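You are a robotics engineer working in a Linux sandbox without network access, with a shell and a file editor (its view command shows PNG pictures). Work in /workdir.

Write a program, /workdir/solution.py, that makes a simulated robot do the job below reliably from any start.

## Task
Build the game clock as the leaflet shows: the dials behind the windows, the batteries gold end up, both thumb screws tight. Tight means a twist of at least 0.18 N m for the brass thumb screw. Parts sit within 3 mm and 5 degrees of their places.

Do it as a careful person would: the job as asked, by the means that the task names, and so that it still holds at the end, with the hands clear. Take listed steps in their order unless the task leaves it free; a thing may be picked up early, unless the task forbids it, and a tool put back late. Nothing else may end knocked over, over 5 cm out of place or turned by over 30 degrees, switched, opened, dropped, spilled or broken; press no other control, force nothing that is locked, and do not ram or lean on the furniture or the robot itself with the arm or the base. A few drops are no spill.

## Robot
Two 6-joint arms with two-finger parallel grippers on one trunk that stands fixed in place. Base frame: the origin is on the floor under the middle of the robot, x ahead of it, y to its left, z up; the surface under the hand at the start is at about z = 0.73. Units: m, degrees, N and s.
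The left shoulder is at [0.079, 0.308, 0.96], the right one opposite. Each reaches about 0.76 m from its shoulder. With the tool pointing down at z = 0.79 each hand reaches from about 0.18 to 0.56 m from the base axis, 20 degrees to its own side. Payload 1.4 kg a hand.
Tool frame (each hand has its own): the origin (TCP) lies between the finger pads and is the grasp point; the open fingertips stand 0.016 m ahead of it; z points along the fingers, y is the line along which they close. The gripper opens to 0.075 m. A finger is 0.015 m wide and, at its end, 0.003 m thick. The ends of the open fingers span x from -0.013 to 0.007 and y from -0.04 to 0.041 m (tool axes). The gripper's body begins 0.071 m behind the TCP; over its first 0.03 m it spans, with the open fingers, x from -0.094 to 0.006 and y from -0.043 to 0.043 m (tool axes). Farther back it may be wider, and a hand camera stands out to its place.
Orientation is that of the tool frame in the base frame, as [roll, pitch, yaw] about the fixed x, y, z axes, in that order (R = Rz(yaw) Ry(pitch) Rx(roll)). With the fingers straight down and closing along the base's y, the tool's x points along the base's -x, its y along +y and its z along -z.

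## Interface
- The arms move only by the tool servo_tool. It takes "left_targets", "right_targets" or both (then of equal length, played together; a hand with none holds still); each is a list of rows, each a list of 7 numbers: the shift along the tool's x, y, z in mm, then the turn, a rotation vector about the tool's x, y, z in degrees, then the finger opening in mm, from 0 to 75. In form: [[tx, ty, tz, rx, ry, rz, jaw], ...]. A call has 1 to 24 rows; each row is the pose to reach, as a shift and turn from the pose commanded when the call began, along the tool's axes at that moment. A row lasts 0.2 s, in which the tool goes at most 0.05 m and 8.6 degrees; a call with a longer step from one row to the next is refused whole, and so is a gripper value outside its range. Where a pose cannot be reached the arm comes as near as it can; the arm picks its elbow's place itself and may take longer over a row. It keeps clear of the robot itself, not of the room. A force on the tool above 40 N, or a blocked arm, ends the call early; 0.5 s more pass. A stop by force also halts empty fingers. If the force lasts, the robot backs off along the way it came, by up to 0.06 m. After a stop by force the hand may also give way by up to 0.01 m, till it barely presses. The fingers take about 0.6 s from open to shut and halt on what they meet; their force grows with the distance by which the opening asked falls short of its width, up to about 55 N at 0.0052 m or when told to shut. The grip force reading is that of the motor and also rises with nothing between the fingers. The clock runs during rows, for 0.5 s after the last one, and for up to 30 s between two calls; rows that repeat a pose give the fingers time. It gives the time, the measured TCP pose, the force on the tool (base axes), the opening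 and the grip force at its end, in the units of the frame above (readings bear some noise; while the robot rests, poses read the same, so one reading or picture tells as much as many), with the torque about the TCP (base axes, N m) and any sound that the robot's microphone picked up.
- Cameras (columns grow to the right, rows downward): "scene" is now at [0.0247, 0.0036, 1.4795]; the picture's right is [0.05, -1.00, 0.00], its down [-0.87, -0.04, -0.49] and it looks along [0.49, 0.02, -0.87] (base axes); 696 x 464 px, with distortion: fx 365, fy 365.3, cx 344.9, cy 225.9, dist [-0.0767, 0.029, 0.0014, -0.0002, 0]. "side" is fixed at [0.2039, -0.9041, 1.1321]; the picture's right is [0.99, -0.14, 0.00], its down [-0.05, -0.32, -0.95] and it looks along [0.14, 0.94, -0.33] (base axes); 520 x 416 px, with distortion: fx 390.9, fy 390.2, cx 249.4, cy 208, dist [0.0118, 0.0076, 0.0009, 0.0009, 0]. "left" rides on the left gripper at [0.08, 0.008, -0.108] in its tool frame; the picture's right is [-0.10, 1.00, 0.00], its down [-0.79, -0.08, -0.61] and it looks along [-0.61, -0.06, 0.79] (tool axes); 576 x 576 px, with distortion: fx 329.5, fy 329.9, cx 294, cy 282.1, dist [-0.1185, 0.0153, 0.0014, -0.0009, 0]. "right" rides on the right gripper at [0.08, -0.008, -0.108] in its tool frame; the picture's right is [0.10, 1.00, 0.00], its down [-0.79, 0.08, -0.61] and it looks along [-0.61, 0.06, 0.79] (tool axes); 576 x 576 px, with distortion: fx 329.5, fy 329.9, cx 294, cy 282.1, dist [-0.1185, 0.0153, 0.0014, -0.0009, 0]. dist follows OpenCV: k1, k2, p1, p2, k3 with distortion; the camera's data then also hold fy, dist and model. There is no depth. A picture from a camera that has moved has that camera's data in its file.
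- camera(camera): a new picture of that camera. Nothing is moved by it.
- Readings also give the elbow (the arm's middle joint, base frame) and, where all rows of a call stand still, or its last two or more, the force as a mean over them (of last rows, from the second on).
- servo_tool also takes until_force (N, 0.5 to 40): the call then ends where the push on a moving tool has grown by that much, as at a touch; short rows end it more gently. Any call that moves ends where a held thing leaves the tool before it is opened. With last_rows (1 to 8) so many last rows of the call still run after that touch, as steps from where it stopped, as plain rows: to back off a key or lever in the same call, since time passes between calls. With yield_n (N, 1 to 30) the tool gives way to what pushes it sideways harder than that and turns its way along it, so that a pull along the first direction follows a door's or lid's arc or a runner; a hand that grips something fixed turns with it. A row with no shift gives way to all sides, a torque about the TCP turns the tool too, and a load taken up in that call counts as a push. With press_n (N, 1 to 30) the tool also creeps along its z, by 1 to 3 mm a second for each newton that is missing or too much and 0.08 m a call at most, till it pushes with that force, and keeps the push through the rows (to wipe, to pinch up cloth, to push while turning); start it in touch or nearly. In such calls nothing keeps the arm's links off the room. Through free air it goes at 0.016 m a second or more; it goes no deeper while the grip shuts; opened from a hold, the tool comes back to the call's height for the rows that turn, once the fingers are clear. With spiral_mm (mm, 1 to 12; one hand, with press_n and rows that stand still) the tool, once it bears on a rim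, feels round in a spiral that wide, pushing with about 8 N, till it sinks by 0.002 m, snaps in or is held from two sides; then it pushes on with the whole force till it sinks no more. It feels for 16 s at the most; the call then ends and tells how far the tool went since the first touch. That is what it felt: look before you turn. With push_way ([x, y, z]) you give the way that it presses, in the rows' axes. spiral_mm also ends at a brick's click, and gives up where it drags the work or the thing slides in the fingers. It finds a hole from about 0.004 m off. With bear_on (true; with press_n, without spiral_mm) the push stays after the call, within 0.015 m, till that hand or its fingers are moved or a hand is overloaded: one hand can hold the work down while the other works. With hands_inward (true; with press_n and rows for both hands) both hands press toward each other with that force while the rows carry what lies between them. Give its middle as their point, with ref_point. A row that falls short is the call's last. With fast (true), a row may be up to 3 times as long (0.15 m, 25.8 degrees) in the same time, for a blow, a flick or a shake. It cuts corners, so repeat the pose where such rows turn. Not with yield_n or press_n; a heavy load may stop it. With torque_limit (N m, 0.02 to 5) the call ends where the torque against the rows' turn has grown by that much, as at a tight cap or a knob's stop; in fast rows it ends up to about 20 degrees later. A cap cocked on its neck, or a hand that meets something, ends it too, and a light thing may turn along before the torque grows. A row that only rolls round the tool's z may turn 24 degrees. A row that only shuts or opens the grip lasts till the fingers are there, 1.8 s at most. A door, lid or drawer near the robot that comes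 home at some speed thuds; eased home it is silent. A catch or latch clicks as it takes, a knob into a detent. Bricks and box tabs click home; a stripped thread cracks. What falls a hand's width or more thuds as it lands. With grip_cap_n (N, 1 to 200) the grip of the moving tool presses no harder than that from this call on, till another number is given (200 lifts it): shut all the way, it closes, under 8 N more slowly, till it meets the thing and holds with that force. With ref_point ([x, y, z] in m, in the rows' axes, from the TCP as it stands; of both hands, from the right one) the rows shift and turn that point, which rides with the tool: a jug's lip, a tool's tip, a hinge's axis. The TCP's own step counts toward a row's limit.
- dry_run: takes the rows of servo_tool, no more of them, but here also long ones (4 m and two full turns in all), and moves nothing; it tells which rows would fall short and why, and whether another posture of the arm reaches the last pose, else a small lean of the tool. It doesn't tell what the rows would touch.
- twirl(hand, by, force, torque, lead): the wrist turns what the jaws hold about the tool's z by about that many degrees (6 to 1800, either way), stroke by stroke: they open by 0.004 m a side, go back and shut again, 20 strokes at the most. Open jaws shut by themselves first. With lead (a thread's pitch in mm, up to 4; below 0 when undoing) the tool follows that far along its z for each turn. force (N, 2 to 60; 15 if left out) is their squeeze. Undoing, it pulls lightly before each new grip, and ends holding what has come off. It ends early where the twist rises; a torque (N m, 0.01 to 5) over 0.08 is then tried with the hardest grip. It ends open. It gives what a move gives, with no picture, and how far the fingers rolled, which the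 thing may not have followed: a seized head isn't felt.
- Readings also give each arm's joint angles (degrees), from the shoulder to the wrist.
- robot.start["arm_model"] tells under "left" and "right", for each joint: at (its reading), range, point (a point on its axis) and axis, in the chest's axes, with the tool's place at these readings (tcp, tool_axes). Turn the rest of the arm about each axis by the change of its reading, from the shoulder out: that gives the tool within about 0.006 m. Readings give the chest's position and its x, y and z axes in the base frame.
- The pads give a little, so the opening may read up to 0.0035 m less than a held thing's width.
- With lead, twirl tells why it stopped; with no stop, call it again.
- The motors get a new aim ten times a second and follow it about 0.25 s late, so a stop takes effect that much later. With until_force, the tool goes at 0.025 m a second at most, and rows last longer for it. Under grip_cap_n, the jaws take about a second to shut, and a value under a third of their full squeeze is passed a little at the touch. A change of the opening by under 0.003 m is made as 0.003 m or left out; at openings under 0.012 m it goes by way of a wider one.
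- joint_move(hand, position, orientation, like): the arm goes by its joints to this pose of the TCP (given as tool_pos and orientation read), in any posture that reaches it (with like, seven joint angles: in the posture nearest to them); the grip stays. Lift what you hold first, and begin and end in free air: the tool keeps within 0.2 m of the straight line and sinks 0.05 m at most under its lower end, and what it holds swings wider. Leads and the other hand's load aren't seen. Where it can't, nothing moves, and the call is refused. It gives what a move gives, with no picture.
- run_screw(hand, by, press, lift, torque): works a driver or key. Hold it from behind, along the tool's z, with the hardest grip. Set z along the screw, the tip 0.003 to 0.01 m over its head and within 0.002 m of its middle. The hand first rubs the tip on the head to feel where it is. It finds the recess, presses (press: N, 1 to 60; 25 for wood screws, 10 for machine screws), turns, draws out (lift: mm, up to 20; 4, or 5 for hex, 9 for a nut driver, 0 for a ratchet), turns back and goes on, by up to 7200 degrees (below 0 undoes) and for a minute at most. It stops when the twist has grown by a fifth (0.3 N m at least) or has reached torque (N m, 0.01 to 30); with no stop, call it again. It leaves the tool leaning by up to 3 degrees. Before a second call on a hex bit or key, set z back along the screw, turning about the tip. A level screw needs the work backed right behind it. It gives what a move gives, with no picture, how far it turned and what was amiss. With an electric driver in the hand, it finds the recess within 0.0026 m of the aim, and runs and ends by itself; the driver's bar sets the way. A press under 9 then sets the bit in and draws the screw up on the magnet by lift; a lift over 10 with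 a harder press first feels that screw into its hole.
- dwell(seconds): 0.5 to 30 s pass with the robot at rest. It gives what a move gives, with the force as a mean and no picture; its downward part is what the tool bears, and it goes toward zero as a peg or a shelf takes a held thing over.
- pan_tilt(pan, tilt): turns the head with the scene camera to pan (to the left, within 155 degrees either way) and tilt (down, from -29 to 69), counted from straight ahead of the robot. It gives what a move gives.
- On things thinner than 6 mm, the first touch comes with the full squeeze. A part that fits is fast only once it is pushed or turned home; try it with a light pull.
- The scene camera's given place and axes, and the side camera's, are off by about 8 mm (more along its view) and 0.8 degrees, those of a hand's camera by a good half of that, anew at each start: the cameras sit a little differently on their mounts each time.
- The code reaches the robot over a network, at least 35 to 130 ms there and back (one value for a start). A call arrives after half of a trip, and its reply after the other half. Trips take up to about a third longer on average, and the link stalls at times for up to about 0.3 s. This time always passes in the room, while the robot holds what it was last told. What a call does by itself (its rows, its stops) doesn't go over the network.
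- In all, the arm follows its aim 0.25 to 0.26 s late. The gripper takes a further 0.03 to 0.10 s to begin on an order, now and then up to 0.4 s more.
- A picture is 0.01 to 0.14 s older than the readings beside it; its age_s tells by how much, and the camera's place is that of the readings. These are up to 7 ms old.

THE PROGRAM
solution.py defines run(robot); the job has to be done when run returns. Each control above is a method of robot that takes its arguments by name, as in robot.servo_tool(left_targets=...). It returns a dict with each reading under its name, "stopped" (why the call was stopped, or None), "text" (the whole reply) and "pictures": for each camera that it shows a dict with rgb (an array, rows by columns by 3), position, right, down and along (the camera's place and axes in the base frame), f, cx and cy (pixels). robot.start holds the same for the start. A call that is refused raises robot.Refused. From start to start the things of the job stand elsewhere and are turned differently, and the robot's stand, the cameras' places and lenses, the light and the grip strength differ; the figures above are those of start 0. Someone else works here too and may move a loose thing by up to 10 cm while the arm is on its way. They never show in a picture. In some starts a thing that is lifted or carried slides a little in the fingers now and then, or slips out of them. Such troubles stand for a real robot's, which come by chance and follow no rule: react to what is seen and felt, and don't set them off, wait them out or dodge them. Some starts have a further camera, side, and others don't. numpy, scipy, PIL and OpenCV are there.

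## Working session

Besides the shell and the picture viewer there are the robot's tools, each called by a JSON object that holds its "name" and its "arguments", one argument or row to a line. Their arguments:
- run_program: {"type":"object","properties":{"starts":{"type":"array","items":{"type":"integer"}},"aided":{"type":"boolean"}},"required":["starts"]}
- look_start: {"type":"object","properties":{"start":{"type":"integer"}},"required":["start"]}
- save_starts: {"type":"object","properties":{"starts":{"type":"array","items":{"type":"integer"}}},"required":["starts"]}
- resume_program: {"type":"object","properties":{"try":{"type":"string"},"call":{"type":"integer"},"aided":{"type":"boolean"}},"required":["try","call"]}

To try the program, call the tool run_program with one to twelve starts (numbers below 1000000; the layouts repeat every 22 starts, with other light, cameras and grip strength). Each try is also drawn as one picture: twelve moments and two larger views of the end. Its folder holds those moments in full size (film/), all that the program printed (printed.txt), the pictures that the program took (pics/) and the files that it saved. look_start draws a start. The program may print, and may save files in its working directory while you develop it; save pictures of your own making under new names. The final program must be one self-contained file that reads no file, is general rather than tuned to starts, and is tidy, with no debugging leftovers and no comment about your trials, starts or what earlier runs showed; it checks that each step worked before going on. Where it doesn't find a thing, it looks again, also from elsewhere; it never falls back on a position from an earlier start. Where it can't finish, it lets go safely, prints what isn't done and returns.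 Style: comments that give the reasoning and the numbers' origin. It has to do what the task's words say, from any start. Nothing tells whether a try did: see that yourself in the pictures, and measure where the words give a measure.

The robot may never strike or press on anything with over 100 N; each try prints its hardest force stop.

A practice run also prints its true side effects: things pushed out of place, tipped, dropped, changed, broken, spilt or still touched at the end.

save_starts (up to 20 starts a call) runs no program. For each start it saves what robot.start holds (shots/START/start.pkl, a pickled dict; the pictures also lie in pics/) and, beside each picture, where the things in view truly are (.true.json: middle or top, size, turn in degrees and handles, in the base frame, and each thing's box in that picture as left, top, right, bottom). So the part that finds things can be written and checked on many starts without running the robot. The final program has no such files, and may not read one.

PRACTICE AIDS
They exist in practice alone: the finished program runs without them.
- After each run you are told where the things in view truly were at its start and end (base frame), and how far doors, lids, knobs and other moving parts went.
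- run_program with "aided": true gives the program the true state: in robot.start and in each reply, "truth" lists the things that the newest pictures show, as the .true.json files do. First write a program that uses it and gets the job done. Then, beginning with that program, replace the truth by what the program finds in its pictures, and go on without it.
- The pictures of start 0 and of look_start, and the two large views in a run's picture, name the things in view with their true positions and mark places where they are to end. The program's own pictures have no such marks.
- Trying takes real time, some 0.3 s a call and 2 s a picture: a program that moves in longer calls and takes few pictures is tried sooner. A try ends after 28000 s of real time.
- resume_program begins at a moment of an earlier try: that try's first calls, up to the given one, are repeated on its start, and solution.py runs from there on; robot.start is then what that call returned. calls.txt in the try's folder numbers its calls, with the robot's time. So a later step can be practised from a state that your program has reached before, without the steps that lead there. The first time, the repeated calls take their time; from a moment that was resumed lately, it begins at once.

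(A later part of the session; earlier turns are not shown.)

{"name": "run_program", "arguments": {
  "starts": [193,194,196,197,198,199,200,201,202,203,204,205]
}}

```text
start 193: the program ran to its end; ended at 1417 s after 705 calls; force stops 0; side effects: none; picture: runs/048_start193/film.png
truly, at the start (base frame, m): wooden clock case middle [0.522, -0.059, 0.782], turned -82.0 degrees; clear dial pane middle [0.601, 0.211, 0.778], turned -117.0 degrees; clock movement middle [0.486, 0.175, 0.768], turned 131.0 degrees; blue battery middle [0.471, 0.388, 0.755], turned 146.0 degrees; black clock plunger middle [0.336, 0.423, 0.75], turned 140.0 degrees; clock movement middle [0.615, -0.223, 0.768], turned 14.0 degrees; blue battery middle [0.423, -0.365, 0.755], turned 25.0 degrees; white clock plunger middle [0.443, -0.227, 0.75], turned 120.0 degrees; orange rocker bar middle [0.641, -0.113, 0.734], turned 86.0 degrees; wooden clock top middle [0.569, -0.354, 0.745], turned -169.0 degrees; brass thumb screw middle [0.412, 0.109, 0.739], turned 156.0 degrees; brass thumb screw middle [0.447, -0.449, 0.739], turned 41.0 degrees; small parts holder middle [0.36, -0.33, 0.741], turned -90.0 degrees; small parts holder middle [0.36, 0.27, 0.741], turned -90.0 degrees; rocker rest middle [0.395, -0.03, 0.736], turned -90.0 degrees
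truly, at the end (base frame, m): wooden clock case middle [0.396, -0.155, 0.782], turned -28.0 degrees; clear dial pane middle [0.383, -0.18, 0.785], turned 152.0 degrees; clock movement middle [0.429, -0.185, 0.784], turned -28.0 degrees; blue battery middle [0.443, -0.158, 0.801], turned -24.0 degrees; black clock plunger middle [0.358, -0.135, 0.85], turned 117.0 degrees; clock movement middle [0.353, -0.145, 0.784], turned -28.0 degrees; blue battery middle [0.367, -0.118, 0.801], turned 88.0 degrees; white clock plunger middle [0.434, -0.175, 0.85], turned 61.0 degrees; orange rocker bar middle [0.396, -0.155, 0.826], turned -28.0 degrees; wooden clock top middle [0.396, -0.155, 0.843], turned 152.0 degrees; brass thumb screw middle [0.48, -0.199, 0.841], turned 105.0 degrees; brass thumb screw middle [0.312, -0.111, 0.841], turned -91.0 degrees; small parts holder middle [0.36, 0.27, 0.741], turned -90.0 degrees; small parts holder middle [0.36, -0.33, 0.741], turned -90.0 degrees
1x the hand does not get down to the pane. | 1x the rocker is not where it was. | 1x The clock is built; its screws took over 0.24 and 0.22 N m.

start 194: the program ran to its end; ended at 1914 s after 1021 calls; force stops 0; side effects: none; picture: runs/048_start194/film.png
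truly, at the start (base frame, m): wooden clock case middle [0.556, -0.051, 0.782], turned 83.0 degrees; clear dial pane middle [0.538, 0.205, 0.778], turned -80.0 degrees; clock movement middle [0.72, -0.04, 0.768], turned -138.0 degrees; blue battery middle [0.466, 0.263, 0.755], turned -26.0 degrees; black clock plunger middle [0.423, 0.334, 0.75], turned 18.0 degrees; clock movement middle [0.489, -0.229, 0.768], turned 90.0 degrees; blue battery middle [0.366, -0.144, 0.755], turned 57.0 degrees; white clock plunger middle [0.463, -0.598, 0.75], turned 25.0 degrees; orange rocker bar middle [0.417, 0.064, 0.734], turned -12.0 degrees; wooden clock top middle [0.631, -0.322, 0.745], turned -86.0 degrees; brass thumb screw middle [0.348, 0.243, 0.739], turned 61.0 degrees; brass thumb screw middle [0.457, -0.365, 0.742], turned 92.0 degrees; small parts holder middle [0.41, 0.22, 0.741], turned -90.0 degrees; rocker rest middle [0.445, -0.08, 0.736], turned -90.0 degrees; pane holder middle [0.539, 0.206, 0.74], turned -80.0 degrees; small parts holder middle [0.41, -0.38, 0.741], turned -90.0 degrees
truly, at the end (base frame, m): wooden clock case middle [0.445, 0.4, 0.782], turned 136.0 degrees; clear dial pane middle [0.466, 0.421, 0.785], turned -44.0 degrees; clock movement middle [0.423, 0.439, 0.784], turned 136.0 degrees; blue battery middle [0.463, 0.356, 0.801], turned 109.0 degrees; black clock plunger middle [0.477, 0.371, 0.85], turned 132.0 degrees; clock movement middle [0.484, 0.378, 0.784], turned 136.0 degrees; blue battery middle [0.401, 0.417, 0.801], turned -162.0 degrees; white clock plunger middle [0.415, 0.43, 0.85], turned 39.0 degrees; orange rocker bar middle [0.446, 0.401, 0.826], turned -44.0 degrees; wooden clock top middle [0.446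, 0.401, 0.843], turned -44.0 degrees; brass thumb screw middle [0.514, 0.334, 0.841], turned -89.0 degrees; brass thumb screw middle [0.377, 0.466, 0.841], turned -26.0 degrees; small parts holder middle [0.41, 0.22, 0.741], turned -90.0 degrees; small parts holder middle [0.41, -0.38, 0.741], turned -90.0 degrees
1x there is no way to bring the movement to its place. | 1x the case can't be made out from above it. | 1x the left arm was stopped: stopped in row 6 (left hand): the held thing left the t | 1x The movement was dropped. | 1x the left arm was stopped: stopped in row 8 (left hand): the held thing left the t | 1x The screw was dropped. | 1x The clock is built; its screws took over 0.24 and 0.18 N m.

start 196: the program ran to its end; ended at 1443 s after 752 calls; force stops 0; side effects: none; picture: runs/048_start196/film.png
truly, at the start (base frame, m): wooden clock case middle [0.597, -0.03, 0.782], turned 67.0 degrees; clear dial pane middle [0.581, 0.313, 0.778], turned -61.0 degrees; clock movement middle [0.503, 0.145, 0.768], turned -101.0 degrees; blue battery middle [0.376, 0.238, 0.755], turned 66.0 degrees; black clock plunger middle [0.671, 0.135, 0.75], turned -125.0 degrees; clock movement middle [0.482, -0.311, 0.768], turned 84.0 degrees; blue battery middle [0.556, -0.283, 0.755], turned 69.0 degrees; white clock plunger middle [0.394, -0.163, 0.75], turned 89.0 degrees; orange rocker bar middle [0.483, -0.119, 0.734], turned -96.0 degrees; wooden clock top middle [0.699, -0.276, 0.745], turned -164.0 degrees; brass thumb screw middle [0.581, 0.178, 0.739], turned 17.0 degrees; brass thumb screw middle [0.421, -0.097, 0.739], turned -66.0 degrees; small parts holder middle [0.41, -0.28, 0.741], turned -90.0 degrees; small parts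 holder middle [0.412, 0.197, 0.741], turned -91.0 degrees; rocker rest middle [0.445, 0.02, 0.736], turned -90.0 degrees; pane holder middle [0.582, 0.313, 0.74], turned -61.0 degrees
truly, at the end (base frame, m): wooden clock case middle [0.381, 0.401, 0.782], turned 92.0 degrees; clear dial pane middle [0.409, 0.402, 0.785], turned 92.0 degrees; clock movement middle [0.393, 0.358, 0.784], turned 92.0 degrees; blue battery middle [0.363, 0.358, 0.801], turned 169.0 degrees; black clock plunger middle [0.382, 0.358, 0.85], turned -86.0 degrees; clock movement middle [0.391, 0.444, 0.784], turned 92.0 degrees; blue battery middle [0.36, 0.443, 0.801], turned 47.0 degrees; white clock plunger middle [0.379, 0.445, 0.85], turned 161.0 degrees; orange rocker bar middle [0.381, 0.402, 0.826], turned 91.0 degrees; wooden clock top middle [0.38, 0.401, 0.843], turned -88.0 degrees; brass thumb screw middle [0.377, 0.496, 0.841], turned -103.0 degrees; brass thumb screw middle [0.384, 0.306, 0.841], turned -139.0 degrees; small parts holder middle [0.41, -0.28, 0.741], turned -90.0 degrees; small parts holder middle [0.412, 0.197, 0.741], turned -91.0 degrees
1x the case is not where it was. | 1x the fingers missed a screw's head. | 1x The clock is built; its screws took over 0.22 and 0.23 N m.

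start 197: the program ran to its end; ended at 1281 s after 623 calls; force stops 0; side effects: none; picture: runs/048_start197/film.png
truly, at the start (base frame, m): wooden clock case middle [0.536, 0.331, 0.782], turned 155.0 degrees; clear dial pane middle [0.561, 0.601, 0.778], turned -91.0 degrees; clock movement middle [0.326, 0.76, 0.768], turned -69.0 degrees; blue battery middle [0.645, 0.455, 0.755], turned 123.0 degrees; black clock plunger middle [0.457, 0.467, 0.75], turned 78.0 degrees; clock movement middle [0.287, 0.248, 0.768], turned 84.0 degrees; blue battery middle [0.505, -0.146, 0.755], turned 30.0 degrees; white clock plunger middle [0.568, 0.195, 0.75], turned 62.0 degrees; orange rocker bar middle [0.314, 0.444, 0.734], turned 40.0 degrees; wooden clock top middle [0.424, 0.038, 0.745], turned -88.0 degrees; brass thumb screw middle [0.518, 0.454, 0.739], turned 15.0 degrees; brass thumb screw middle [0.357, 0.214, 0.739], turned -121.0 degrees; small parts holder middle [0.31, 0.02, 0.741], turned -90.0 degrees; small parts holder middle [0.31, 0.62, 0.741], turned -90.0 degrees; rocker rest middle [0.345, 0.32, 0.736], turned -90.0 degrees; pane holder middle [0.561, 0.601, 0.74], turned -91.0 degrees
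truly, at the end (base frame, m): wooden clock case middle [0.474, 0.28, 0.782], turned -106.0 degrees; clear dial pane middle [0.447, 0.288, 0.785], turned -106.0 degrees; clock movement middle [0.451, 0.242, 0.784], turned -106.0 degrees; black clock plunger middle [0.485, 0.322, 0.85], turned 15.0 degrees; clock movement middle [0.474, 0.325, 0.784], turned -106.0 degrees; blue battery middle [0.481, 0.234, 0.801], turned 46.0 degrees; white clock plunger middle [0.462, 0.239, 0.85], turned 62.0 degrees; orange rocker bar middle [0.474, 0.28, 0.826], turned 73.0 degrees; wooden clock top middle [0.474, 0.28, 0.843], turned -106.0 degrees; brass thumb screw middle [0.449, 0.189, 0.841], turned 68.0 degrees; brass thumb screw middle [0.5, 0.372, 0.841], turned 115.0 degrees; small parts holder middle [0.31, 0.62, 0.741], turned -90.0 degrees; rocker rest middle [0.345, 0.32, 0.736], turned -90.0 degrees
1x the rocker is not where it was. | 1x The clock is built; its screws took over 0.23 and 0.23 N m.

start 198: the program ran to its end; ended at 1221 s after 605 calls; force stops 0; side effects: none; picture: runs/048_start198/film.png
truly, at the start (base frame, m): wooden clock case middle [0.52, -0.025, 0.782], turned -93.0 degrees; clear dial pane middle [0.498, 0.262, 0.778], turned -110.0 degrees; clock movement middle [0.393, 0.336, 0.768], turned -1.0 degrees; blue battery middle [0.491, 0.139, 0.755], turned 164.0 degrees; black clock plunger middle [0.336, 0.451, 0.75], turned -176.0 degrees; clock movement middle [0.55, -0.243, 0.768], turned 63.0 degrees; blue battery middle [0.243, -0.35, 0.755], turned -173.0 degrees; white clock plunger middle [0.35, -0.141, 0.75], turned 53.0 degrees; orange rocker bar middle [0.277, 0.116, 0.734], turned 38.0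 degrees; wooden clock top middle [0.661, -0.282, 0.745], turned -98.0 degrees; brass thumb screw middle [0.382, 0.117, 0.739], turned -160.0 degrees; brass thumb screw middle [0.427, -0.243, 0.739], turned -70.0 degrees; small parts holder middle [0.31, -0.33, 0.741], turned -90.0 degrees; small parts holder middle [0.31, 0.27, 0.741], turned -90.0 degrees; rocker rest middle [0.345, -0.03, 0.736], turned -90.0 degrees; pane holder middle [0.498, 0.261, 0.74], turned -110.0 degrees
truly, at the end (base frame, m): wooden clock case middle [0.445, -0.077, 0.782], turned -77.0 degrees; clear dial pane middle [0.418, -0.085, 0.785], turned 103.0 degrees; clock movement middle [0.424, -0.038, 0.784], turned -77.0 degrees; blue battery middle [0.473, -0.115, 0.801], turned 150.0 degrees; black clock plunger middle [0.435, -0.036, 0.85], turned 64.0 degrees; clock movement middle [0.443, -0.122, 0.784], turned -77.0 degrees; blue battery middle [0.454, -0.031, 0.801], turned -60.0 degrees; white clock plunger middle [0.455, -0.12, 0.85], turned -85.0 degrees; orange rocker bar middle [0.445, -0.077, 0.826], turned 102.0 degrees; wooden clock top middle [0.445, -0.078, 0.843], turned -77.0 degrees; brass thumb screw middle [0.424, 0.015, 0.841], turned 82.0 degrees; brass thumb screw middle [0.467, -0.17, 0.841], turned 108.0 degrees; small parts holder middle [0.31, -0.33, 0.741], turned -90.0 degrees; small parts holder middle [0.31, 0.27, 0.741], turned -90.0 degrees; pane holder middle [0.497, 0.262, 0.74], turned -110.0 degrees
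1x The clock is built; its screws took over 0.26 and 0.23 N m.

start 199: the program ran to its end; ended at 1341 s after 678 calls; force stops 0; side effects: none; picture: runs/048_start199/film.png
truly, at the start (base frame, m): wooden clock case middle [0.631, -0.053, 0.782], turned -97.0 degrees; clear dial pane middle [0.535, 0.236, 0.778], turned -95.0 degrees; clock movement middle [0.46, 0.304, 0.768], turned -105.0 degrees; blue battery middle [0.471, 0.049, 0.755], turned -71.0 degrees; black clock plunger middle [0.447, 0.503, 0.75], turned 54.0 degrees; clock movement middle [0.439, -0.462, 0.768], turned 77.0 degrees; blue battery middle [0.348, -0.138, 0.755], turned -77.0 degrees; white clock plunger middle [0.491, -0.012, 0.75], turned -121.0 degrees; orange rocker bar middle [0.54, -0.303, 0.734], turned -114.0 degrees; wooden clock top middle [0.669, -0.347, 0.745], turned -92.0 degrees; brass thumb screw middle [0.326, 0.119, 0.739], turned 149.0 degrees; brass thumb screw middle [0.4, -0.156, 0.739], turned -175.0 degrees; small parts holder middle [0.36, -0.33, 0.741], turned -90.0 degrees; small parts holder middle [0.36, 0.27, 0.741], turned -90.0 degrees; rocker rest middle [0.395, -0.03, 0.736], turned -90.0 degrees; pane holder middle [0.536, 0.236, 0.74], turned -95.0 degrees
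truly, at the end (base frame, m): wooden clock case middle [0.315, 0.038, 0.782], turned -90.0 degrees; clear dial pane middle [0.287, 0.038, 0.785], turned -90.0 degrees; clock movement middle [0.303, 0.081, 0.784], turned -90.0 degrees; blue battery middle [0.334, 0.08, 0.801], turned -140.0 degrees; black clock plunger middle [0.315, 0.08, 0.85], turned -157.0 degrees; clock movement middle [0.303, -0.005, 0.784], turned -90.0 degrees; blue battery middle [0.334, -0.006, 0.801], turned -25.0 degrees; white clock plunger middle [0.314, -0.006, 0.85], turned -96.0 degrees; orange rocker bar middle [0.315, 0.037, 0.826], turned -90.0 degrees; wooden clock top middle [0.315, 0.037, 0.843], turned -90.0 degrees; brass thumb screw middle [0.316, 0.133, 0.841], turned -177.0 degrees; brass thumb screw middle [0.314, -0.057, 0.841], turned -154.0 degrees; small parts holder middle [0.36, -0.33, 0.741], turned -90.0 degrees; small parts holder middle [0.36, 0.27, 0.741], turned -90.0 degrees
1x the black plunger is not where it was. | 1x The clock is built; its screws took over 0.25 and 0.26 N m.

start 200: the program ran to its end; ended at 1458 s after 748 calls; force stops 0; side effects: none; picture: runs/048_start200/film.png
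truly, at the start (base frame, m): wooden clock case middle [0.491, -0.005, 0.782], turned 82.0 degrees; clear dial pane middle [0.597, 0.231, 0.778], turned -98.0 degrees; clock movement middle [0.432, 0.211, 0.768], turned 138.0 degrees; blue battery middle [0.411, 0.299, 0.755], turned -49.0 degrees; black clock plunger middle [0.28, 0.056, 0.75], turned -44.0 degrees; clock movement middle [0.594, -0.107, 0.768], turned -137.0 degrees; blue battery middle [0.358, 0.193, 0.755], turned 47.0 degrees; white clock plunger middle [0.429, -0.163, 0.75], turned 105.0 degrees; orange rocker bar middle [0.348, -0.117, 0.734], turned -144.0 degrees; wooden clock top middle [0.502, -0.321, 0.745], turned -92.0 degrees; brass thumb screw middle [0.4, 0.387, 0.739], turned -77.0 degrees; brass thumb screw middle [0.363, -0.334, 0.739], turned -150.0 degrees; rocker rest middle [0.345, 0.02, 0.736], turned -90.0 degrees; small parts holder middle [0.31, -0.28, 0.741], turned -90.0 degrees; small parts holder middle [0.31, 0.32, 0.741], turned -90.0 degrees; pane holder middle [0.598, 0.231, 0.74], turned -98.0 degrees
truly, at the end (base frame, m): wooden clock case middle [0.367, 0.146, 0.782], turned 154.0 degrees; clear dial pane middle [0.38, 0.171, 0.785], turned 154.0 degrees; clock movement middle [0.41, 0.137, 0.784], turned 154.0 degrees; blue battery middle [0.397, 0.11, 0.801], turned -78.0 degrees; black clock plunger middle [0.406, 0.127, 0.85], turned 76.0 degrees; clock movement middle [0.333, 0.174, 0.784], turned 154.0 degrees; blue battery middle [0.32, 0.148, 0.801], turned 92.0 degrees; white clock plunger middle [0.328, 0.165, 0.85], turned 129.0 degrees; orange rocker bar middle [0.367, 0.146, 0.826], turned 154.0 degrees; wooden clock top middle [0.367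, 0.146, 0.843], turned -26.0 degrees; brass thumb screw middle [0.452, 0.104, 0.841], turned 153.0 degrees; brass thumb screw middle [0.282, 0.188, 0.841], turned -92.0 degrees; small parts holder middle [0.31, -0.28, 0.741], turned -90.0 degrees; small parts holder middle [0.31, 0.32, 0.741], turned -90.0 degrees
1x the case is not where it was. | 1x the screw does not go in. | 1x The clock is built; its screws took over 0.23 and 0.29 N m.

start 201: the program ran to its end; ended at 1712 s after 884 calls; force stops 0; side effects: none; picture: runs/048_start201/film.png
truly, at the start (base frame, m): wooden clock case middle [0.508, 0.263, 0.782], turned -171.0 degrees; clear dial pane middle [0.525, 0.548, 0.778], turned -84.0 degrees; clock movement middle [0.214, 0.256, 0.768], turned 139.0 degrees; blue battery middle [0.263, 0.435, 0.755], turned 70.0 degrees; black clock plunger middle [0.364, 0.335, 0.75], turned 86.0 degrees; clock movement middle [0.314, -0.222, 0.768], turned -97.0 degrees; blue battery middle [0.364, 0.251, 0.755], turned -81.0 degrees; white clock plunger middle [0.213, 0.031, 0.75], turned -130.0 degrees; orange rocker bar middle [0.282, 0.126, 0.734], turned -109.0 degrees; wooden clock top middle [0.502, 0.055, 0.745], turned 52.0 degrees; brass thumb screw middle [0.343, 0.517, 0.739], turned -139.0 degrees; brass thumb screw middle [0.347, 0.009, 0.739], turned 133.0 degrees; small parts holder middle [0.26, -0.03, 0.741], turned -90.0 degrees; rocker rest middle [0.295, 0.27, 0.736], turned -90.0 degrees; small parts holder middle [0.26, 0.57, 0.741], turned -90.0 degrees
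truly, at the end (base frame, m): wooden clock case middle [0.385, 0.424, 0.782], turned 30.0 degrees; clear dial pane middle [0.398, 0.399, 0.785], turned -151.0 degrees; clock movement middle [0.352, 0.394, 0.784], turned 29.0 degrees; blue battery middle [0.413, 0.462, 0.801], turned -82.0 degrees; black clock plunger middle [0.348, 0.402, 0.85], turned 136.0 degrees; clock movement middle [0.427, 0.436, 0.784], turned 30.0 degrees; blue battery middle [0.338, 0.419, 0.801], turned -102.0 degrees; white clock plunger middle [0.423, 0.444, 0.85], turned -7.0 degrees; orange rocker bar middle [0.385, 0.424, 0.826], turned 30.0 degrees; wooden clock top middle [0.385, 0.423, 0.843], turned -150.0 degrees; brass thumb screw middle [0.302, 0.377, 0.841], turned 84.0 degrees; brass thumb screw middle [0.467, 0.47, 0.841], turned 144.0 degrees; small parts holder middle [0.26, 0.57, 0.741], turned -90.0 degrees; rocker rest middle [0.295, 0.27, 0.736], turned -90.0 degrees
1x the left arm was stopped: stopped in row 11 (left hand): the held thing left the  | 1x The movement was dropped. | 1x the battery can't be made out from above it. | 1x the black plunger can't be made out from above it. | 1x the left arm was stopped: out of reach. | 2x the screw does not go in. | 1x the screw lies otherwise than it seemed. | 1x The clock is built; its screws took over 0.23 and 0.24 N m.

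start 202: the program ran to its end; ended at 1261 s after 640 calls; force stops 0; side effects: none; picture: runs/048_start202/film.png
truly, at the start (base frame, m): wooden clock case middle [0.49, 0.108, 0.782], turned -91.0 degrees; clear dial pane middle [0.512, 0.359, 0.778], turned -95.0 degrees; clock movement middle [0.32, 0.229, 0.768], turned -27.0 degrees; blue battery middle [0.249, 0.305, 0.755], turned -123.0 degrees; black clock plunger middle [0.581, 0.224, 0.75], turned -90.0 degrees; clock movement middle [0.589, -0.026, 0.768], turned -131.0 degrees; blue battery middle [0.56, 0.104, 0.755], turned -31.0 degrees; white clock plunger middle [0.401, -0.19, 0.75], turned 169.0 degrees; orange rocker bar middle [0.277, 0.084, 0.734], turned 117.0 degrees; wooden clock top middle [0.509, -0.229, 0.745], turned -90.0 degrees; brass thumb screw middle [0.405, 0.265, 0.739], turned 79.0 degrees; brass thumb screw middle [0.605, -0.164, 0.739], turned -30.0 degrees; small parts holder middle [0.31, 0.37, 0.741], turned -90.0 degrees; small parts holder middle [0.31, -0.23, 0.741], turned -90.0 degrees; rocker rest middle [0.345, 0.07, 0.736], turned -90.0 degrees; pane holder middle [0.513, 0.359, 0.74], turned -95.0 degrees
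truly, at the end (base frame, m): wooden clock case middle [0.42, 0.022, 0.782], turned -106.0 degrees; clear dial pane middle [0.393, 0.03, 0.785], turned 74.0 degrees; clock movement middle [0.422, 0.066, 0.784], turned -107.0 degrees; blue battery middle [0.451, 0.057, 0.801], turned -73.0 degrees; black clock plunger middle [0.433, 0.063, 0.85], turned -117.0 degrees; clock movement middle [0.397, -0.016, 0.784], turned -106.0 degrees; blue battery middle [0.427, -0.025, 0.801], turned -36.0 degrees; white clock plunger middle [0.409, -0.019, 0.85], turned 173.0 degrees; orange rocker bar middle [0.421, 0.022, 0.826], turned 74.0 degrees; wooden clock top middle [0.421, 0.022, 0.843], turned 74.0 degrees; brass thumb screw middle [0.447, 0.113, 0.841], turned 113.0 degrees; brass thumb screw middle [0.393, -0.069, 0.841], turned -116.0 degrees; small parts holder middle [0.31, 0.37, 0.741], turned -90.0 degrees; small parts holder middle [0.31, -0.23, 0.741], turned -90.0 degrees
1x the case is not where it was. | 1x the left arm was stopped: out of reach. | 1x The clock is built; its screws took over 0.22 and 0.22 N m.

start 203: the program ran to its end; ended at 1760 s after 871 calls; force stops 4, the hardest at 40 N; side effects: none; picture: runs/048_start203/film.png
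truly, at the start (base frame, m): wooden clock case middle [0.561, 0.127, 0.782], turned 104.0 degrees; clear dial pane middle [0.623, 0.365, 0.778], turned -92.0 degrees; clock movement middle [0.433, 0.594, 0.768], turned -3.0 degrees; blue battery middle [0.505, 0.269, 0.755], turned -180.0 degrees; black clock plunger middle [0.56, 0.307, 0.75], turned 124.0 degrees; clock movement middle [0.503, -0.136, 0.768], turned -43.0 degrees; blue battery middle [0.458, -0.235, 0.755], turned 179.0 degrees; white clock plunger middle [0.354, -0.03, 0.75], turned 41.0 degrees; orange rocker bar middle [0.405, 0.26, 0.734], turned -40.0 degrees; wooden clock top middle [0.731, -0.146, 0.745], turned 91.0 degrees; brass thumb screw middle [0.358, 0.397, 0.739], turned -100.0 degrees; brass thumb screw middle [0.365, -0.165, 0.739], turned -76.0 degrees; small parts holder middle [0.41, 0.42, 0.741], turned -90.0 degrees; small parts holder middle [0.41, -0.18, 0.741], turned -90.0 degrees; pane holder middle [0.624, 0.365, 0.74], turned -92.0 degrees
truly, at the end (base frame, m): wooden clock case middle [0.482, 0.322, 0.782], turned 76.0 degrees; clear dial pane middle [0.51, 0.316, 0.785], turned -104.0 degrees; clock movement middle [0.483, 0.277, 0.784], turned 76.0 degrees; blue battery middle [0.453, 0.284, 0.801], turned 99.0 degrees; black clock plunger middle [0.472, 0.279, 0.85], turned -60.0 degrees; clock movement middle [0.503, 0.36, 0.784], turned 76.0 degrees; blue battery middle [0.473, 0.368, 0.801], turned -137.0 degrees; white clock plunger middle [0.492, 0.363, 0.85], turned 162.0 degrees; orange rocker bar middle [0.482, 0.321, 0.826], turned 76.0 degrees; wooden clock top middle [0.482, 0.321, 0.843], turned -103.0 degrees; brass thumb screw middle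 [0.504, 0.414, 0.841], turned 165.0 degrees; brass thumb screw middle [0.46, 0.229, 0.841], turned -171.0 degrees; small parts holder middle [0.41, 0.42, 0.741], turned -90.0 degrees; small parts holder middle [0.41, -0.18, 0.741], turned -90.0 degrees
1x there is no way to bring the rocker to its place. | 4x the left arm did not get where it was sent. | 1x the left arm was stopped: stopped in row 24 (left hand): the force on the tool pa | 1x the left arm was stopped: stopped in row 3 (left hand): the force on the tool pas | 1x the left arm was stopped: stopped in row 4 (left hand): the force on the tool pas | 1x the black plunger can't be made out from above it. | 2x the black plunger does not go in. | 1x The clock is built; its screws took over 0.20 and 0.23 N m.

start 204: the program ran to its end; ended at 1474 s after 717 calls; force stops 0; side effects: none; picture: runs/048_start204/film.png
truly, at the start (base frame, m): wooden clock case middle [0.54, 0.12, 0.782], turned -91.0 degrees; clear dial pane middle [0.467, 0.401, 0.778], turned -86.0 degrees; clock movement middle [0.635, 0.216, 0.768], turned -99.0 degrees; blue battery middle [0.475, 0.064, 0.759], turned -97.0 degrees; black clock plunger middle [0.316, 0.214, 0.75], turned -179.0 degrees; clock movement middle [0.47, -0.116, 0.768], turned 113.0 degrees; blue battery middle [0.548, -0.29, 0.755], turned 50.0 degrees; white clock plunger middle [0.34, -0.372, 0.75], turned 6.0 degrees; orange rocker bar middle [0.375, 0.032, 0.734], turned -53.0 degrees; wooden clock top middle [0.622, -0.158, 0.745], turned -139.0 degrees; brass thumb screw middle [0.488, 0.273, 0.739], turned 36.0 degrees; brass thumb screw middle [0.479, -0.017, 0.739], turned 18.0 degrees; small parts holder middle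 [0.36, -0.18, 0.741], turned -90.0 degrees; small parts holder middle [0.36, 0.42, 0.741], turned -90.0 degrees; pane holder middle [0.468, 0.401, 0.74], turned -86.0 degrees; rocker rest middle [0.463, 0.062, 0.736], turned -89.0 degrees
truly, at the end (base frame, m): wooden clock case middle [0.318, 0.04, 0.782], turned -92.0 degrees; clear dial pane middle [0.29, 0.04, 0.785], turned 88.0 degrees; clock movement middle [0.305, -0.004, 0.784], turned -92.0 degrees; blue battery middle [0.338, 0.082, 0.801], turned -99.0 degrees; black clock plunger middle [0.319, 0.083, 0.85], turned 62.0 degrees; clock movement middle [0.309, 0.082, 0.784], turned -92.0 degrees; blue battery middle [0.336, -0.004, 0.801], turned -12.0 degrees; white clock plunger middle [0.316, -0.003, 0.85], turned 143.0 degrees; orange rocker bar middle [0.318, 0.039, 0.826], turned -91.0 degrees; wooden clock top middle [0.317, 0.04, 0.843], turned -92.0 degrees; brass thumb screw middle [0.321, 0.134, 0.841], turned -127.0 degrees; brass thumb screw middle [0.315, -0.055, 0.841], turned -82.0 degrees; small parts holder middle [0.36, 0.42, 0.741], turned -90.0 degrees; small parts holder middle [0.36, -0.18, 0.741], turned -90.0 degrees; pane holder middle [0.467, 0.401, 0.74], turned -86.0 degrees
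1x The clock is built; its screws took over 0.27 and 0.24 N m.

start 205: the program ran to its end; ended at 977 s after 496 calls; force stops 0; side effects: none; picture: runs/048_start205/film.png
truly, at the start (base frame, m): wooden clock case middle [0.502, -0.073, 0.782], turned 88.0 degrees; clear dial pane middle [0.601, 0.165, 0.778], turned -100.0 degrees; clock movement middle [0.502, 0.143, 0.768], turned -144.0 degrees; blue battery middle [0.5, 0.205, 0.755], turned 158.0 degrees; black clock plunger middle [0.249, 0.252, 0.75], turned 102.0 degrees; clock movement middle [0.417, -0.492, 0.768], turned -155.0 degrees; blue battery middle [0.325, -0.211, 0.755], turned -165.0 degrees; white clock plunger middle [0.553, -0.225, 0.75], turned -8.0 degrees; orange rocker bar middle [0.38, -0.021, 0.744], turned -8.0 degrees; wooden clock top middle [0.558, -0.342, 0.745], turned 17.0 degrees; brass thumb screw middle [0.296, 0.046, 0.739], turned 63.0 degrees; brass thumb screw middle [0.372, -0.261, 0.739], turned -131.0 degrees; rocker rest middle [0.374, 0.028, 0.736], turned -75.0 degrees; small parts holder middle [0.31, 0.22, 0.741], turned -90.0 degrees; small parts holder middle [0.31, -0.38, 0.741], turned -90.0 degrees; pane holder middle [0.601, 0.165, 0.74], turned -100.0 degrees
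truly, at the end (base frame, m): wooden clock case middle [0.342, -0.138, 0.782], turned 180.0 degrees; clear dial pane middle [0.343, -0.11, 0.785], turned 0.0 degrees; clock movement middle [0.299, -0.127, 0.784], turned 180.0 degrees; black clock plunger middle [0.273, 0.504, 0.742], turned -157.0 degrees; clock movement middle [0.385, -0.128, 0.784], turned 180.0 degrees; blue battery middle [0.385, -0.158, 0.801], turned -30.0 degrees; white clock plunger middle [0.553, -0.225, 0.75], turned -8.0 degrees; orange rocker bar middle [0.342, -0.138, 0.826], turned -178.0 degrees; wooden clock top middle [0.343, -0.138, 0.843], turned 0.0 degrees; brass thumb screw middle [0.296, 0.046, 0.739], turned 63.0 degrees; brass thumb screw middle [0.372, -0.261, 0.739], turned -131.0 degrees; small parts holder middle [0.31, -0.38, 0.741], turned -90.0 degrees; small parts holder middle [0.31, 0.22, 0.741], turned -90.0 degrees
1x the case is not where it was. | 1x the battery can't be made out from above it. | 1x the black plunger is not where it was. | 11x there is no way to bring the black plunger to its place. | 1x Giving up on the black plunger (part 8).
```

```bash
cd /workdir; ls; wc -l src/*.py; ls runs | tail -30; cat dev/runner.py | head -60
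```

```text
build.py
dev
pics
runs
shots
solution.py
src
start0
v
    36 src/00_head.py
    75 src/10_geometry.py
    56 src/20_kinematics.py
   138 src/30_shapes.py
   115 src/35_parts.py
   345 src/40_vision.py
   131 src/45_arm.py
   516 src/50_world.py
    52 src/55_ground.py
   306 src/60_motion.py
   102 src/65_looking.py
   115 src/70_grips.py
   322 src/75_planning.py
   373 src/80_handling.py
   369 src/85_job.py
  3051 total
044_start183
044_start184
044_start185
044_start186
044_start187
044_start188
044_start189
044_start190
044_start191
044_start192
045_start114
045_start115
045_start148
045_start181
045_start185
045_start189
046_start183
047_start137
048_start193
048_start194
048_start196
048_start197
048_start198
048_start199
048_start200
048_start201
048_start202
048_start203
048_start204
048_start205
import os; os.environ['OMP_NUM_THREADS']='1'; os.environ['OPENBLAS_NUM_THREADS']='1'
import sys; sys.path.insert(0,'/workdir/dev')
from rig import *
def run(robot): whole(robot)
```

```bash
cd /workdir; cat runs/048_start205/log.txt | cut -c1-220 | tail -150
```

```text
  seated False True 2 [0.0, 0.0, 0.0, 0.0, 0.0, 0.0]
== the movement (part 2) | call 166 look 42 t 347 cpu 107
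movement right cost 0.4 0 tilt 10/10 skew 0 t 304.1
  look 0 True False [-0.2, -0.1, 0.0, -0.0, -0.0, -0.1]
  look 1 True False [-0.3, -0.1, 0.1, -0.1, -0.0, -0.2]
  look 2 True False [-0.4, -0.2, 0.1, -0.1, -0.0, -0.2]
  miss [0.6, 0.7, 0.4, -0.2, 0.2, 0.2]
  width 9.1 of 9.8, 55 N
  hold True False case False [-0.3, -0.7, -0.1, -0.4, 0.1, 1.0]
  hold True False case False [0.7, 0.1, -0.4, 0.0, -0.8, -0.4]
  hold True False case True [-0.6, 0.0, -0.1, -0.0, 0.3, 0.0]
  hold False False case True [-0.0, -0.0, 0.0, -0.0, -0.0, -0.0]
  peck 0 mouth 58.0 drop 0.0 [-0.6, -0.7, 50.4, 0.0, 0.1, 0.2]
  peck 1 mouth 58.0 drop 0.0 [-0.6, -0.3, 35.3, -0.1, 0.1, 0.0]
  peck 2 mouth 58.0 drop 0.0 [-0.7, -1.0, 19.3, -0.1, 0.2, 0.0]
  peck 3 mouth 58.0 drop 0.0 [-1.3, -0.3, 4.6, -0.1, 0.3, -0.1]
  peck 4 mouth 58.0 drop 0.0 [-1.5, 0.0, -0.6, -0.0, 0.3, -0.1]
  hold False True case True [0.0, 0.0, 0.0, 0.0, -0.0, 0.0]
  depth [-0.9, -0.8, -0.3, 0.0, 0.3, 0.1]
  seated True False 3 [0.0, -0.3, 0.9, -0.1, 0.4, -0.2]
== the movement (part 3) | call 201 look 51 t 406 cpu 115
movement left cost 0.7 0 tilt 20/20 skew 0 t 353.5
  look 0 True False [0.0, 0.0, 0.0, -0.0, 0.0, 0.0]
  look 1 True False [-0.0, 0.1, 0.1, 0.0, -0.0, 0.0]
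  look 2 True False [-0.0, 0.1, 0.1, 0.0, -0.0, 0.0]
  miss [2.0, -0.2, 0.9, 0.1, 0.1, -0.1]
  miss [-1.5, -0.1, -2.3, -0.2, -0.1, 0.1]
  miss [-0.7, -1.1, 0.3, 0.1, -0.2, 0.1]
  width 13.2 of 13.8, 55 N
  hold True False case False [0.1, 0.9, -1.7, -0.2, 0.0, -0.3]
  hold True False case True [0.0, -0.1, 0.0, -0.1, -0.0, -0.0]
  hold True False case True [-0.0, 0.3, 0.1, 0.3, 0.0, -0.0]
  peck 0 mouth 58.0 drop 0.0 [-0.8, -0.5, 51.0, 0.1, 0.2, 0.2]
  peck 1 mouth 58.0 drop 0.0 [0.5, 0.6, 35.5, 0.1, 0.0, 0.1]
  peck 2 mouth 58.0 drop 0.0 [0.2, 0.3, 20.0, 0.1, 0.0, -0.1]
  peck 3 mouth 58.0 drop 0.0 [-0.3, 0.1, 5.0, 0.2, 0.1, -0.1]
  peck 4 mouth 58.0 drop 0.0 [-0.0, 0.5, -1.6, 0.3, 0.2, -0.0]
  hold False True case True [-0.0, 0.0, -0.0, 0.0, 0.0, -0.0]
  depth [0.5, 0.3, -1.7, 0.2, 0.1, -0.1]
  seated True True 3 [-0.0, 0.0, -0.1, 0.3, 0.2, -0.0]
== the rocker (part 4) | call 235 look 59 t 463 cpu 120
rocker left cost 7.0 None tilt 26/30 skew 0 t 463.2
  look 0 True False [-0.2, 1.2, -0.4, 0.1, 0.2, 0.6]
  look 1 True False [-0.1, 1.2, -0.4, -0.0, 0.2, 0.6]
  look 2 True False [-0.0, 1.3, -0.4, 0.1, 0.2, 0.6]
  miss [1.0, 0.2, 0.0, 0.2, -0.2, 0.2]
  width 10.9 of 12.2, 54 N
  hold True False case False [0.1, 0.0, -0.2, -0.1, 0.2, 0.2]
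  hold True False case True [-0.1, -0.0, 0.0, -0.1, 0.1, 0.0]
  down [0.3, -0.7, -1.7, 0.1, 0.2, -0.4]
  put True [1.6, 2.1, -0.0, 0.1, 0.0, 0.0]
== the rocker (part 4) | call 256 look 65 t 500 cpu 125
rocker right cost 0.6 1 tilt 0/0 skew 0 t 412.0
  look 0 True False [-0.7, -0.0, -0.1, 0.0, 0.0, -0.1]
  look 1 True False [-0.8, 0.0, -0.1, 0.1, 0.0, -0.1]
  look 2 True False [-0.8, 0.0, -0.1, 0.0, 0.1, -0.1]
  miss [-0.4, 0.9, 0.4, -0.1, -0.1, -0.2]
  width 10.9 of 12.2, 55 N
  hold True False case True [0.9, 0.2, -0.4, 0.3, 0.1, -0.2]
  hold True False case True [-0.1, -0.1, -0.1, -0.2, 0.1, 0.1]
  hold True False case True [0.0, -0.0, 0.1, -0.0, -0.1, 0.1]
  peck 0 mouth 10.0 drop 0.0 [-0.4, 0.0, 2.1, -0.1, 0.1, 0.0]
  peck 1 mouth 10.0 drop 0.0 [-0.6, -0.2, -0.7, -0.2, 0.1, 0.0]
  hold True False case True [-0.2, -0.0, 0.5, -0.0, 0.0, 0.1]
  depth [-0.3, 0.1, 0.1, -0.1, 0.1, 0.1]
  seated True False 3 [0.1, 0.3, 0.6, 0.2, -0.2, -0.0]
== the battery (part 5) | call 284 look 73 t 546 cpu 131
battery right cost 0.2 18 tilt 10/10 skew 0 t 546.0
  look 0 True False [-0.0, 0.0, -0.0, -0.0, -0.0, 0.0]
  look 1 False True [-0.0, -0.0, -0.0, 0.0, -0.0, -0.0]
  look 2 False True [-0.0, -0.0, 0.0, -0.0, 0.0, 0.0]
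Trouble: the battery can't be made out from above it.
== the battery (part 5) | call 297 look 77 t 568 cpu 135
battery right cost 0.4 18 tilt 0/0 skew 0 t 567.5
  look 0 True False [0.1, -0.0, -0.0, -0.0, -0.0, -0.0]
  look 1 True False [0.1, -0.0, 0.0, -0.0, -0.0, 0.0]
  look 2 True False [0.1, -0.0, 0.0, -0.0, -0.0, 0.0]
  miss [0.5, -0.1, -0.4, 0.2, 0.1, -0.1]
  width 12.5 of 13.6, 55 N
  hold True False case True [0.8, 0.2, 0.2, 0.2, -0.9, 0.0]
  hold True False case True [-1.0, 0.1, 0.9, 0.2, 0.8, -0.0]
  hold True False case True [-0.3, 0.0, 0.2, 0.0, 0.3, -0.0]
  peck 0 mouth 28.0 drop 7.9 [0.6, 0.0, 20.0, 0.3, -0.0, 0.0]
  peck 1 mouth 28.0 drop 7.9 [-0.1, 0.8, 4.7, 0.1, -0.0, 0.0]
  hold False True case True [0.0, 0.0, -0.0, 0.0, 0.0, -0.0]
  depth [-0.1, 0.7, 4.8, 0.1, -0.0, 0.0]
  seated True True 3 [-0.0, -0.1, 0.2, 0.1, -0.0, 0.0]
== the battery (part 6) | call 323 look 85 t 609 cpu 142
battery left cost 0.6 6 tilt 20/20 skew 0 t 506.3
  look 0 True False [-0.1, -0.0, -0.0, 0.0, -0.0, -0.0]
  look 1 True False [-0.1, -0.0, -0.0, 0.1, -0.1, -0.0]
  look 2 True False [-0.1, -0.0, -0.0, 0.1, -0.1, -0.0]
  miss [0.2, -0.6, -0.3, -0.2, -0.0, 0.1]
  width 12.5 of 13.6, 55 N
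  hold True False case False [0.0, 0.4, 0.5, 0.6, -1.0, 0.0]
  hold True False case True [-0.6, -0.0, 0.2, -0.1, 0.2, 0.0]
  hold False False case True [-0.0, -0.0, 0.0, -0.0, 0.0, 0.0]
  peck 0 mouth 28.0 drop 10.5 [0.3, -0.7, 20.0, -0.2, 0.0, 0.0]
  peck 1 mouth 28.0 drop 10.5 [0.5, -0.6, 8.0, -0.1, 0.0, 0.0]
  hold False True case True [-0.0, 0.0, 0.0, 0.0, 0.0, 0.0]
  depth [0.4, -0.8, 8.1, -0.1, 0.1, 0.0]
  seated True True 3 [0.2, -0.0, 0.3, -0.2, 0.1, 0.0]
== the top (part 7) | call 351 look 93 t 658 cpu 149
top right cost 0.1 0 tilt 10/10 skew 0 t 618.0
  look 0 True False [-0.0, 0.1, -0.0, -0.0, 0.0, 0.0]
  anchor [-1.1, -0.5, 1.9, -0.0, -0.1, 0.0]
  look 1 True False [-0.1, 0.1, -0.0, -0.0, -0.0, 0.0]
  look 2 True False [-0.2, 0.1, -0.0, -0.0, -0.0, 0.0]
  miss [0.2, -0.9, 0.4, 0.0, -0.0, -0.1]
  width 13.6 of 13.0, 55 N
  hold True False case False [0.0, -0.1, -0.3, -0.3, 0.1, 0.0]
  hold True False case False [0.0, 0.0, 0.0, 0.1, -0.0, -0.0]
  hold True False case True [-0.0, -0.0, 0.1, -0.1, 0.0, 0.0]
  hold True False case False [0.0, 0.0, -0.0, 0.0, -0.0, -0.0]
  peck 0 mouth 6.0 drop 0.0 [-0.5, 0.1, 1.0, -0.1, 0.1, -0.0]
  hold True False case False [-0.2, 0.0, -0.0, 0.1, -0.0, -0.0]
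  depth [-0.5, -0.2, 1.1, -0.1, 0.0, 0.0]
  seated True False 3 [-0.4, -0.3, 0.9, -0.0, 0.0, -0.0]
== the black plunger (part 8) | call 381 look 102 t 705 cpu 154
black plunger right cost 0.4 13 tilt 30/30 skew 0 t 704.9
  look 0 False False [0.1, 0.0, -0.0, 0.0, 0.0, -0.0]
  look 1 False False [0.1, 0.1, -0.1, 0.0, 0.0, -0.0]
Trouble: the black plunger is not where it was.
  anchor [1.7, 0.1, 1.5, -0.1, 0.4, 0.1]
== the black plunger (part 8) | call 396 look 105 t 733 cpu 156
  anchor [-0.7, -1.3, 2.5, 0.2, 0.1, 0.0]
Trouble: there is no way to bring the black plunger to its place.
== the black plunger (part 8) | call 454 look 120 t 853 cpu 170
Trouble: there is no way to bring the black plunger to its place.
== the black plunger (part 8) | call 458 look 121 t 864 cpu 174
Trouble: there is no way to bring the black plunger to its place.
== the black plunger (part 8) | call 462 look 122 t 876 cpu 178
Trouble: there is no way to bring the black plunger to its place.
== the black plunger (part 8) | call 466 look 123 t 888 cpu 181
Trouble: there is no way to bring the black plunger to its place.
== the black plunger (part 8) | call 470 look 124 t 900 cpu 185
Trouble: there is no way to bring the black plunger to its place.
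== the black plunger (part 8) | call 474 look 125 t 911 cpu 189
Trouble: there is no way to bring the black plunger to its place.
== the black plunger (part 8) | call 478 look 126 t 924 cpu 193
Trouble: there is no way to bring the black plunger to its place.
== the black plunger (part 8) | call 482 look 127 t 935 cpu 197
Trouble: there is no way to bring the black plunger to its place.
== the black plunger (part 8) | call 486 look 128 t 948 cpu 201
Trouble: there is no way to bring the black plunger to its place.
== the black plunger (part 8) | call 490 look 129 t 959 cpu 205
Trouble: there is no way to bring the black plunger to its place.
Giving up on the black plunger (part 8).
Not done: the black plunger is not in; the white plunger is not in; the screw is not in; the screw is not in
== end | call 496 look 130 t 835 cpu 209
```

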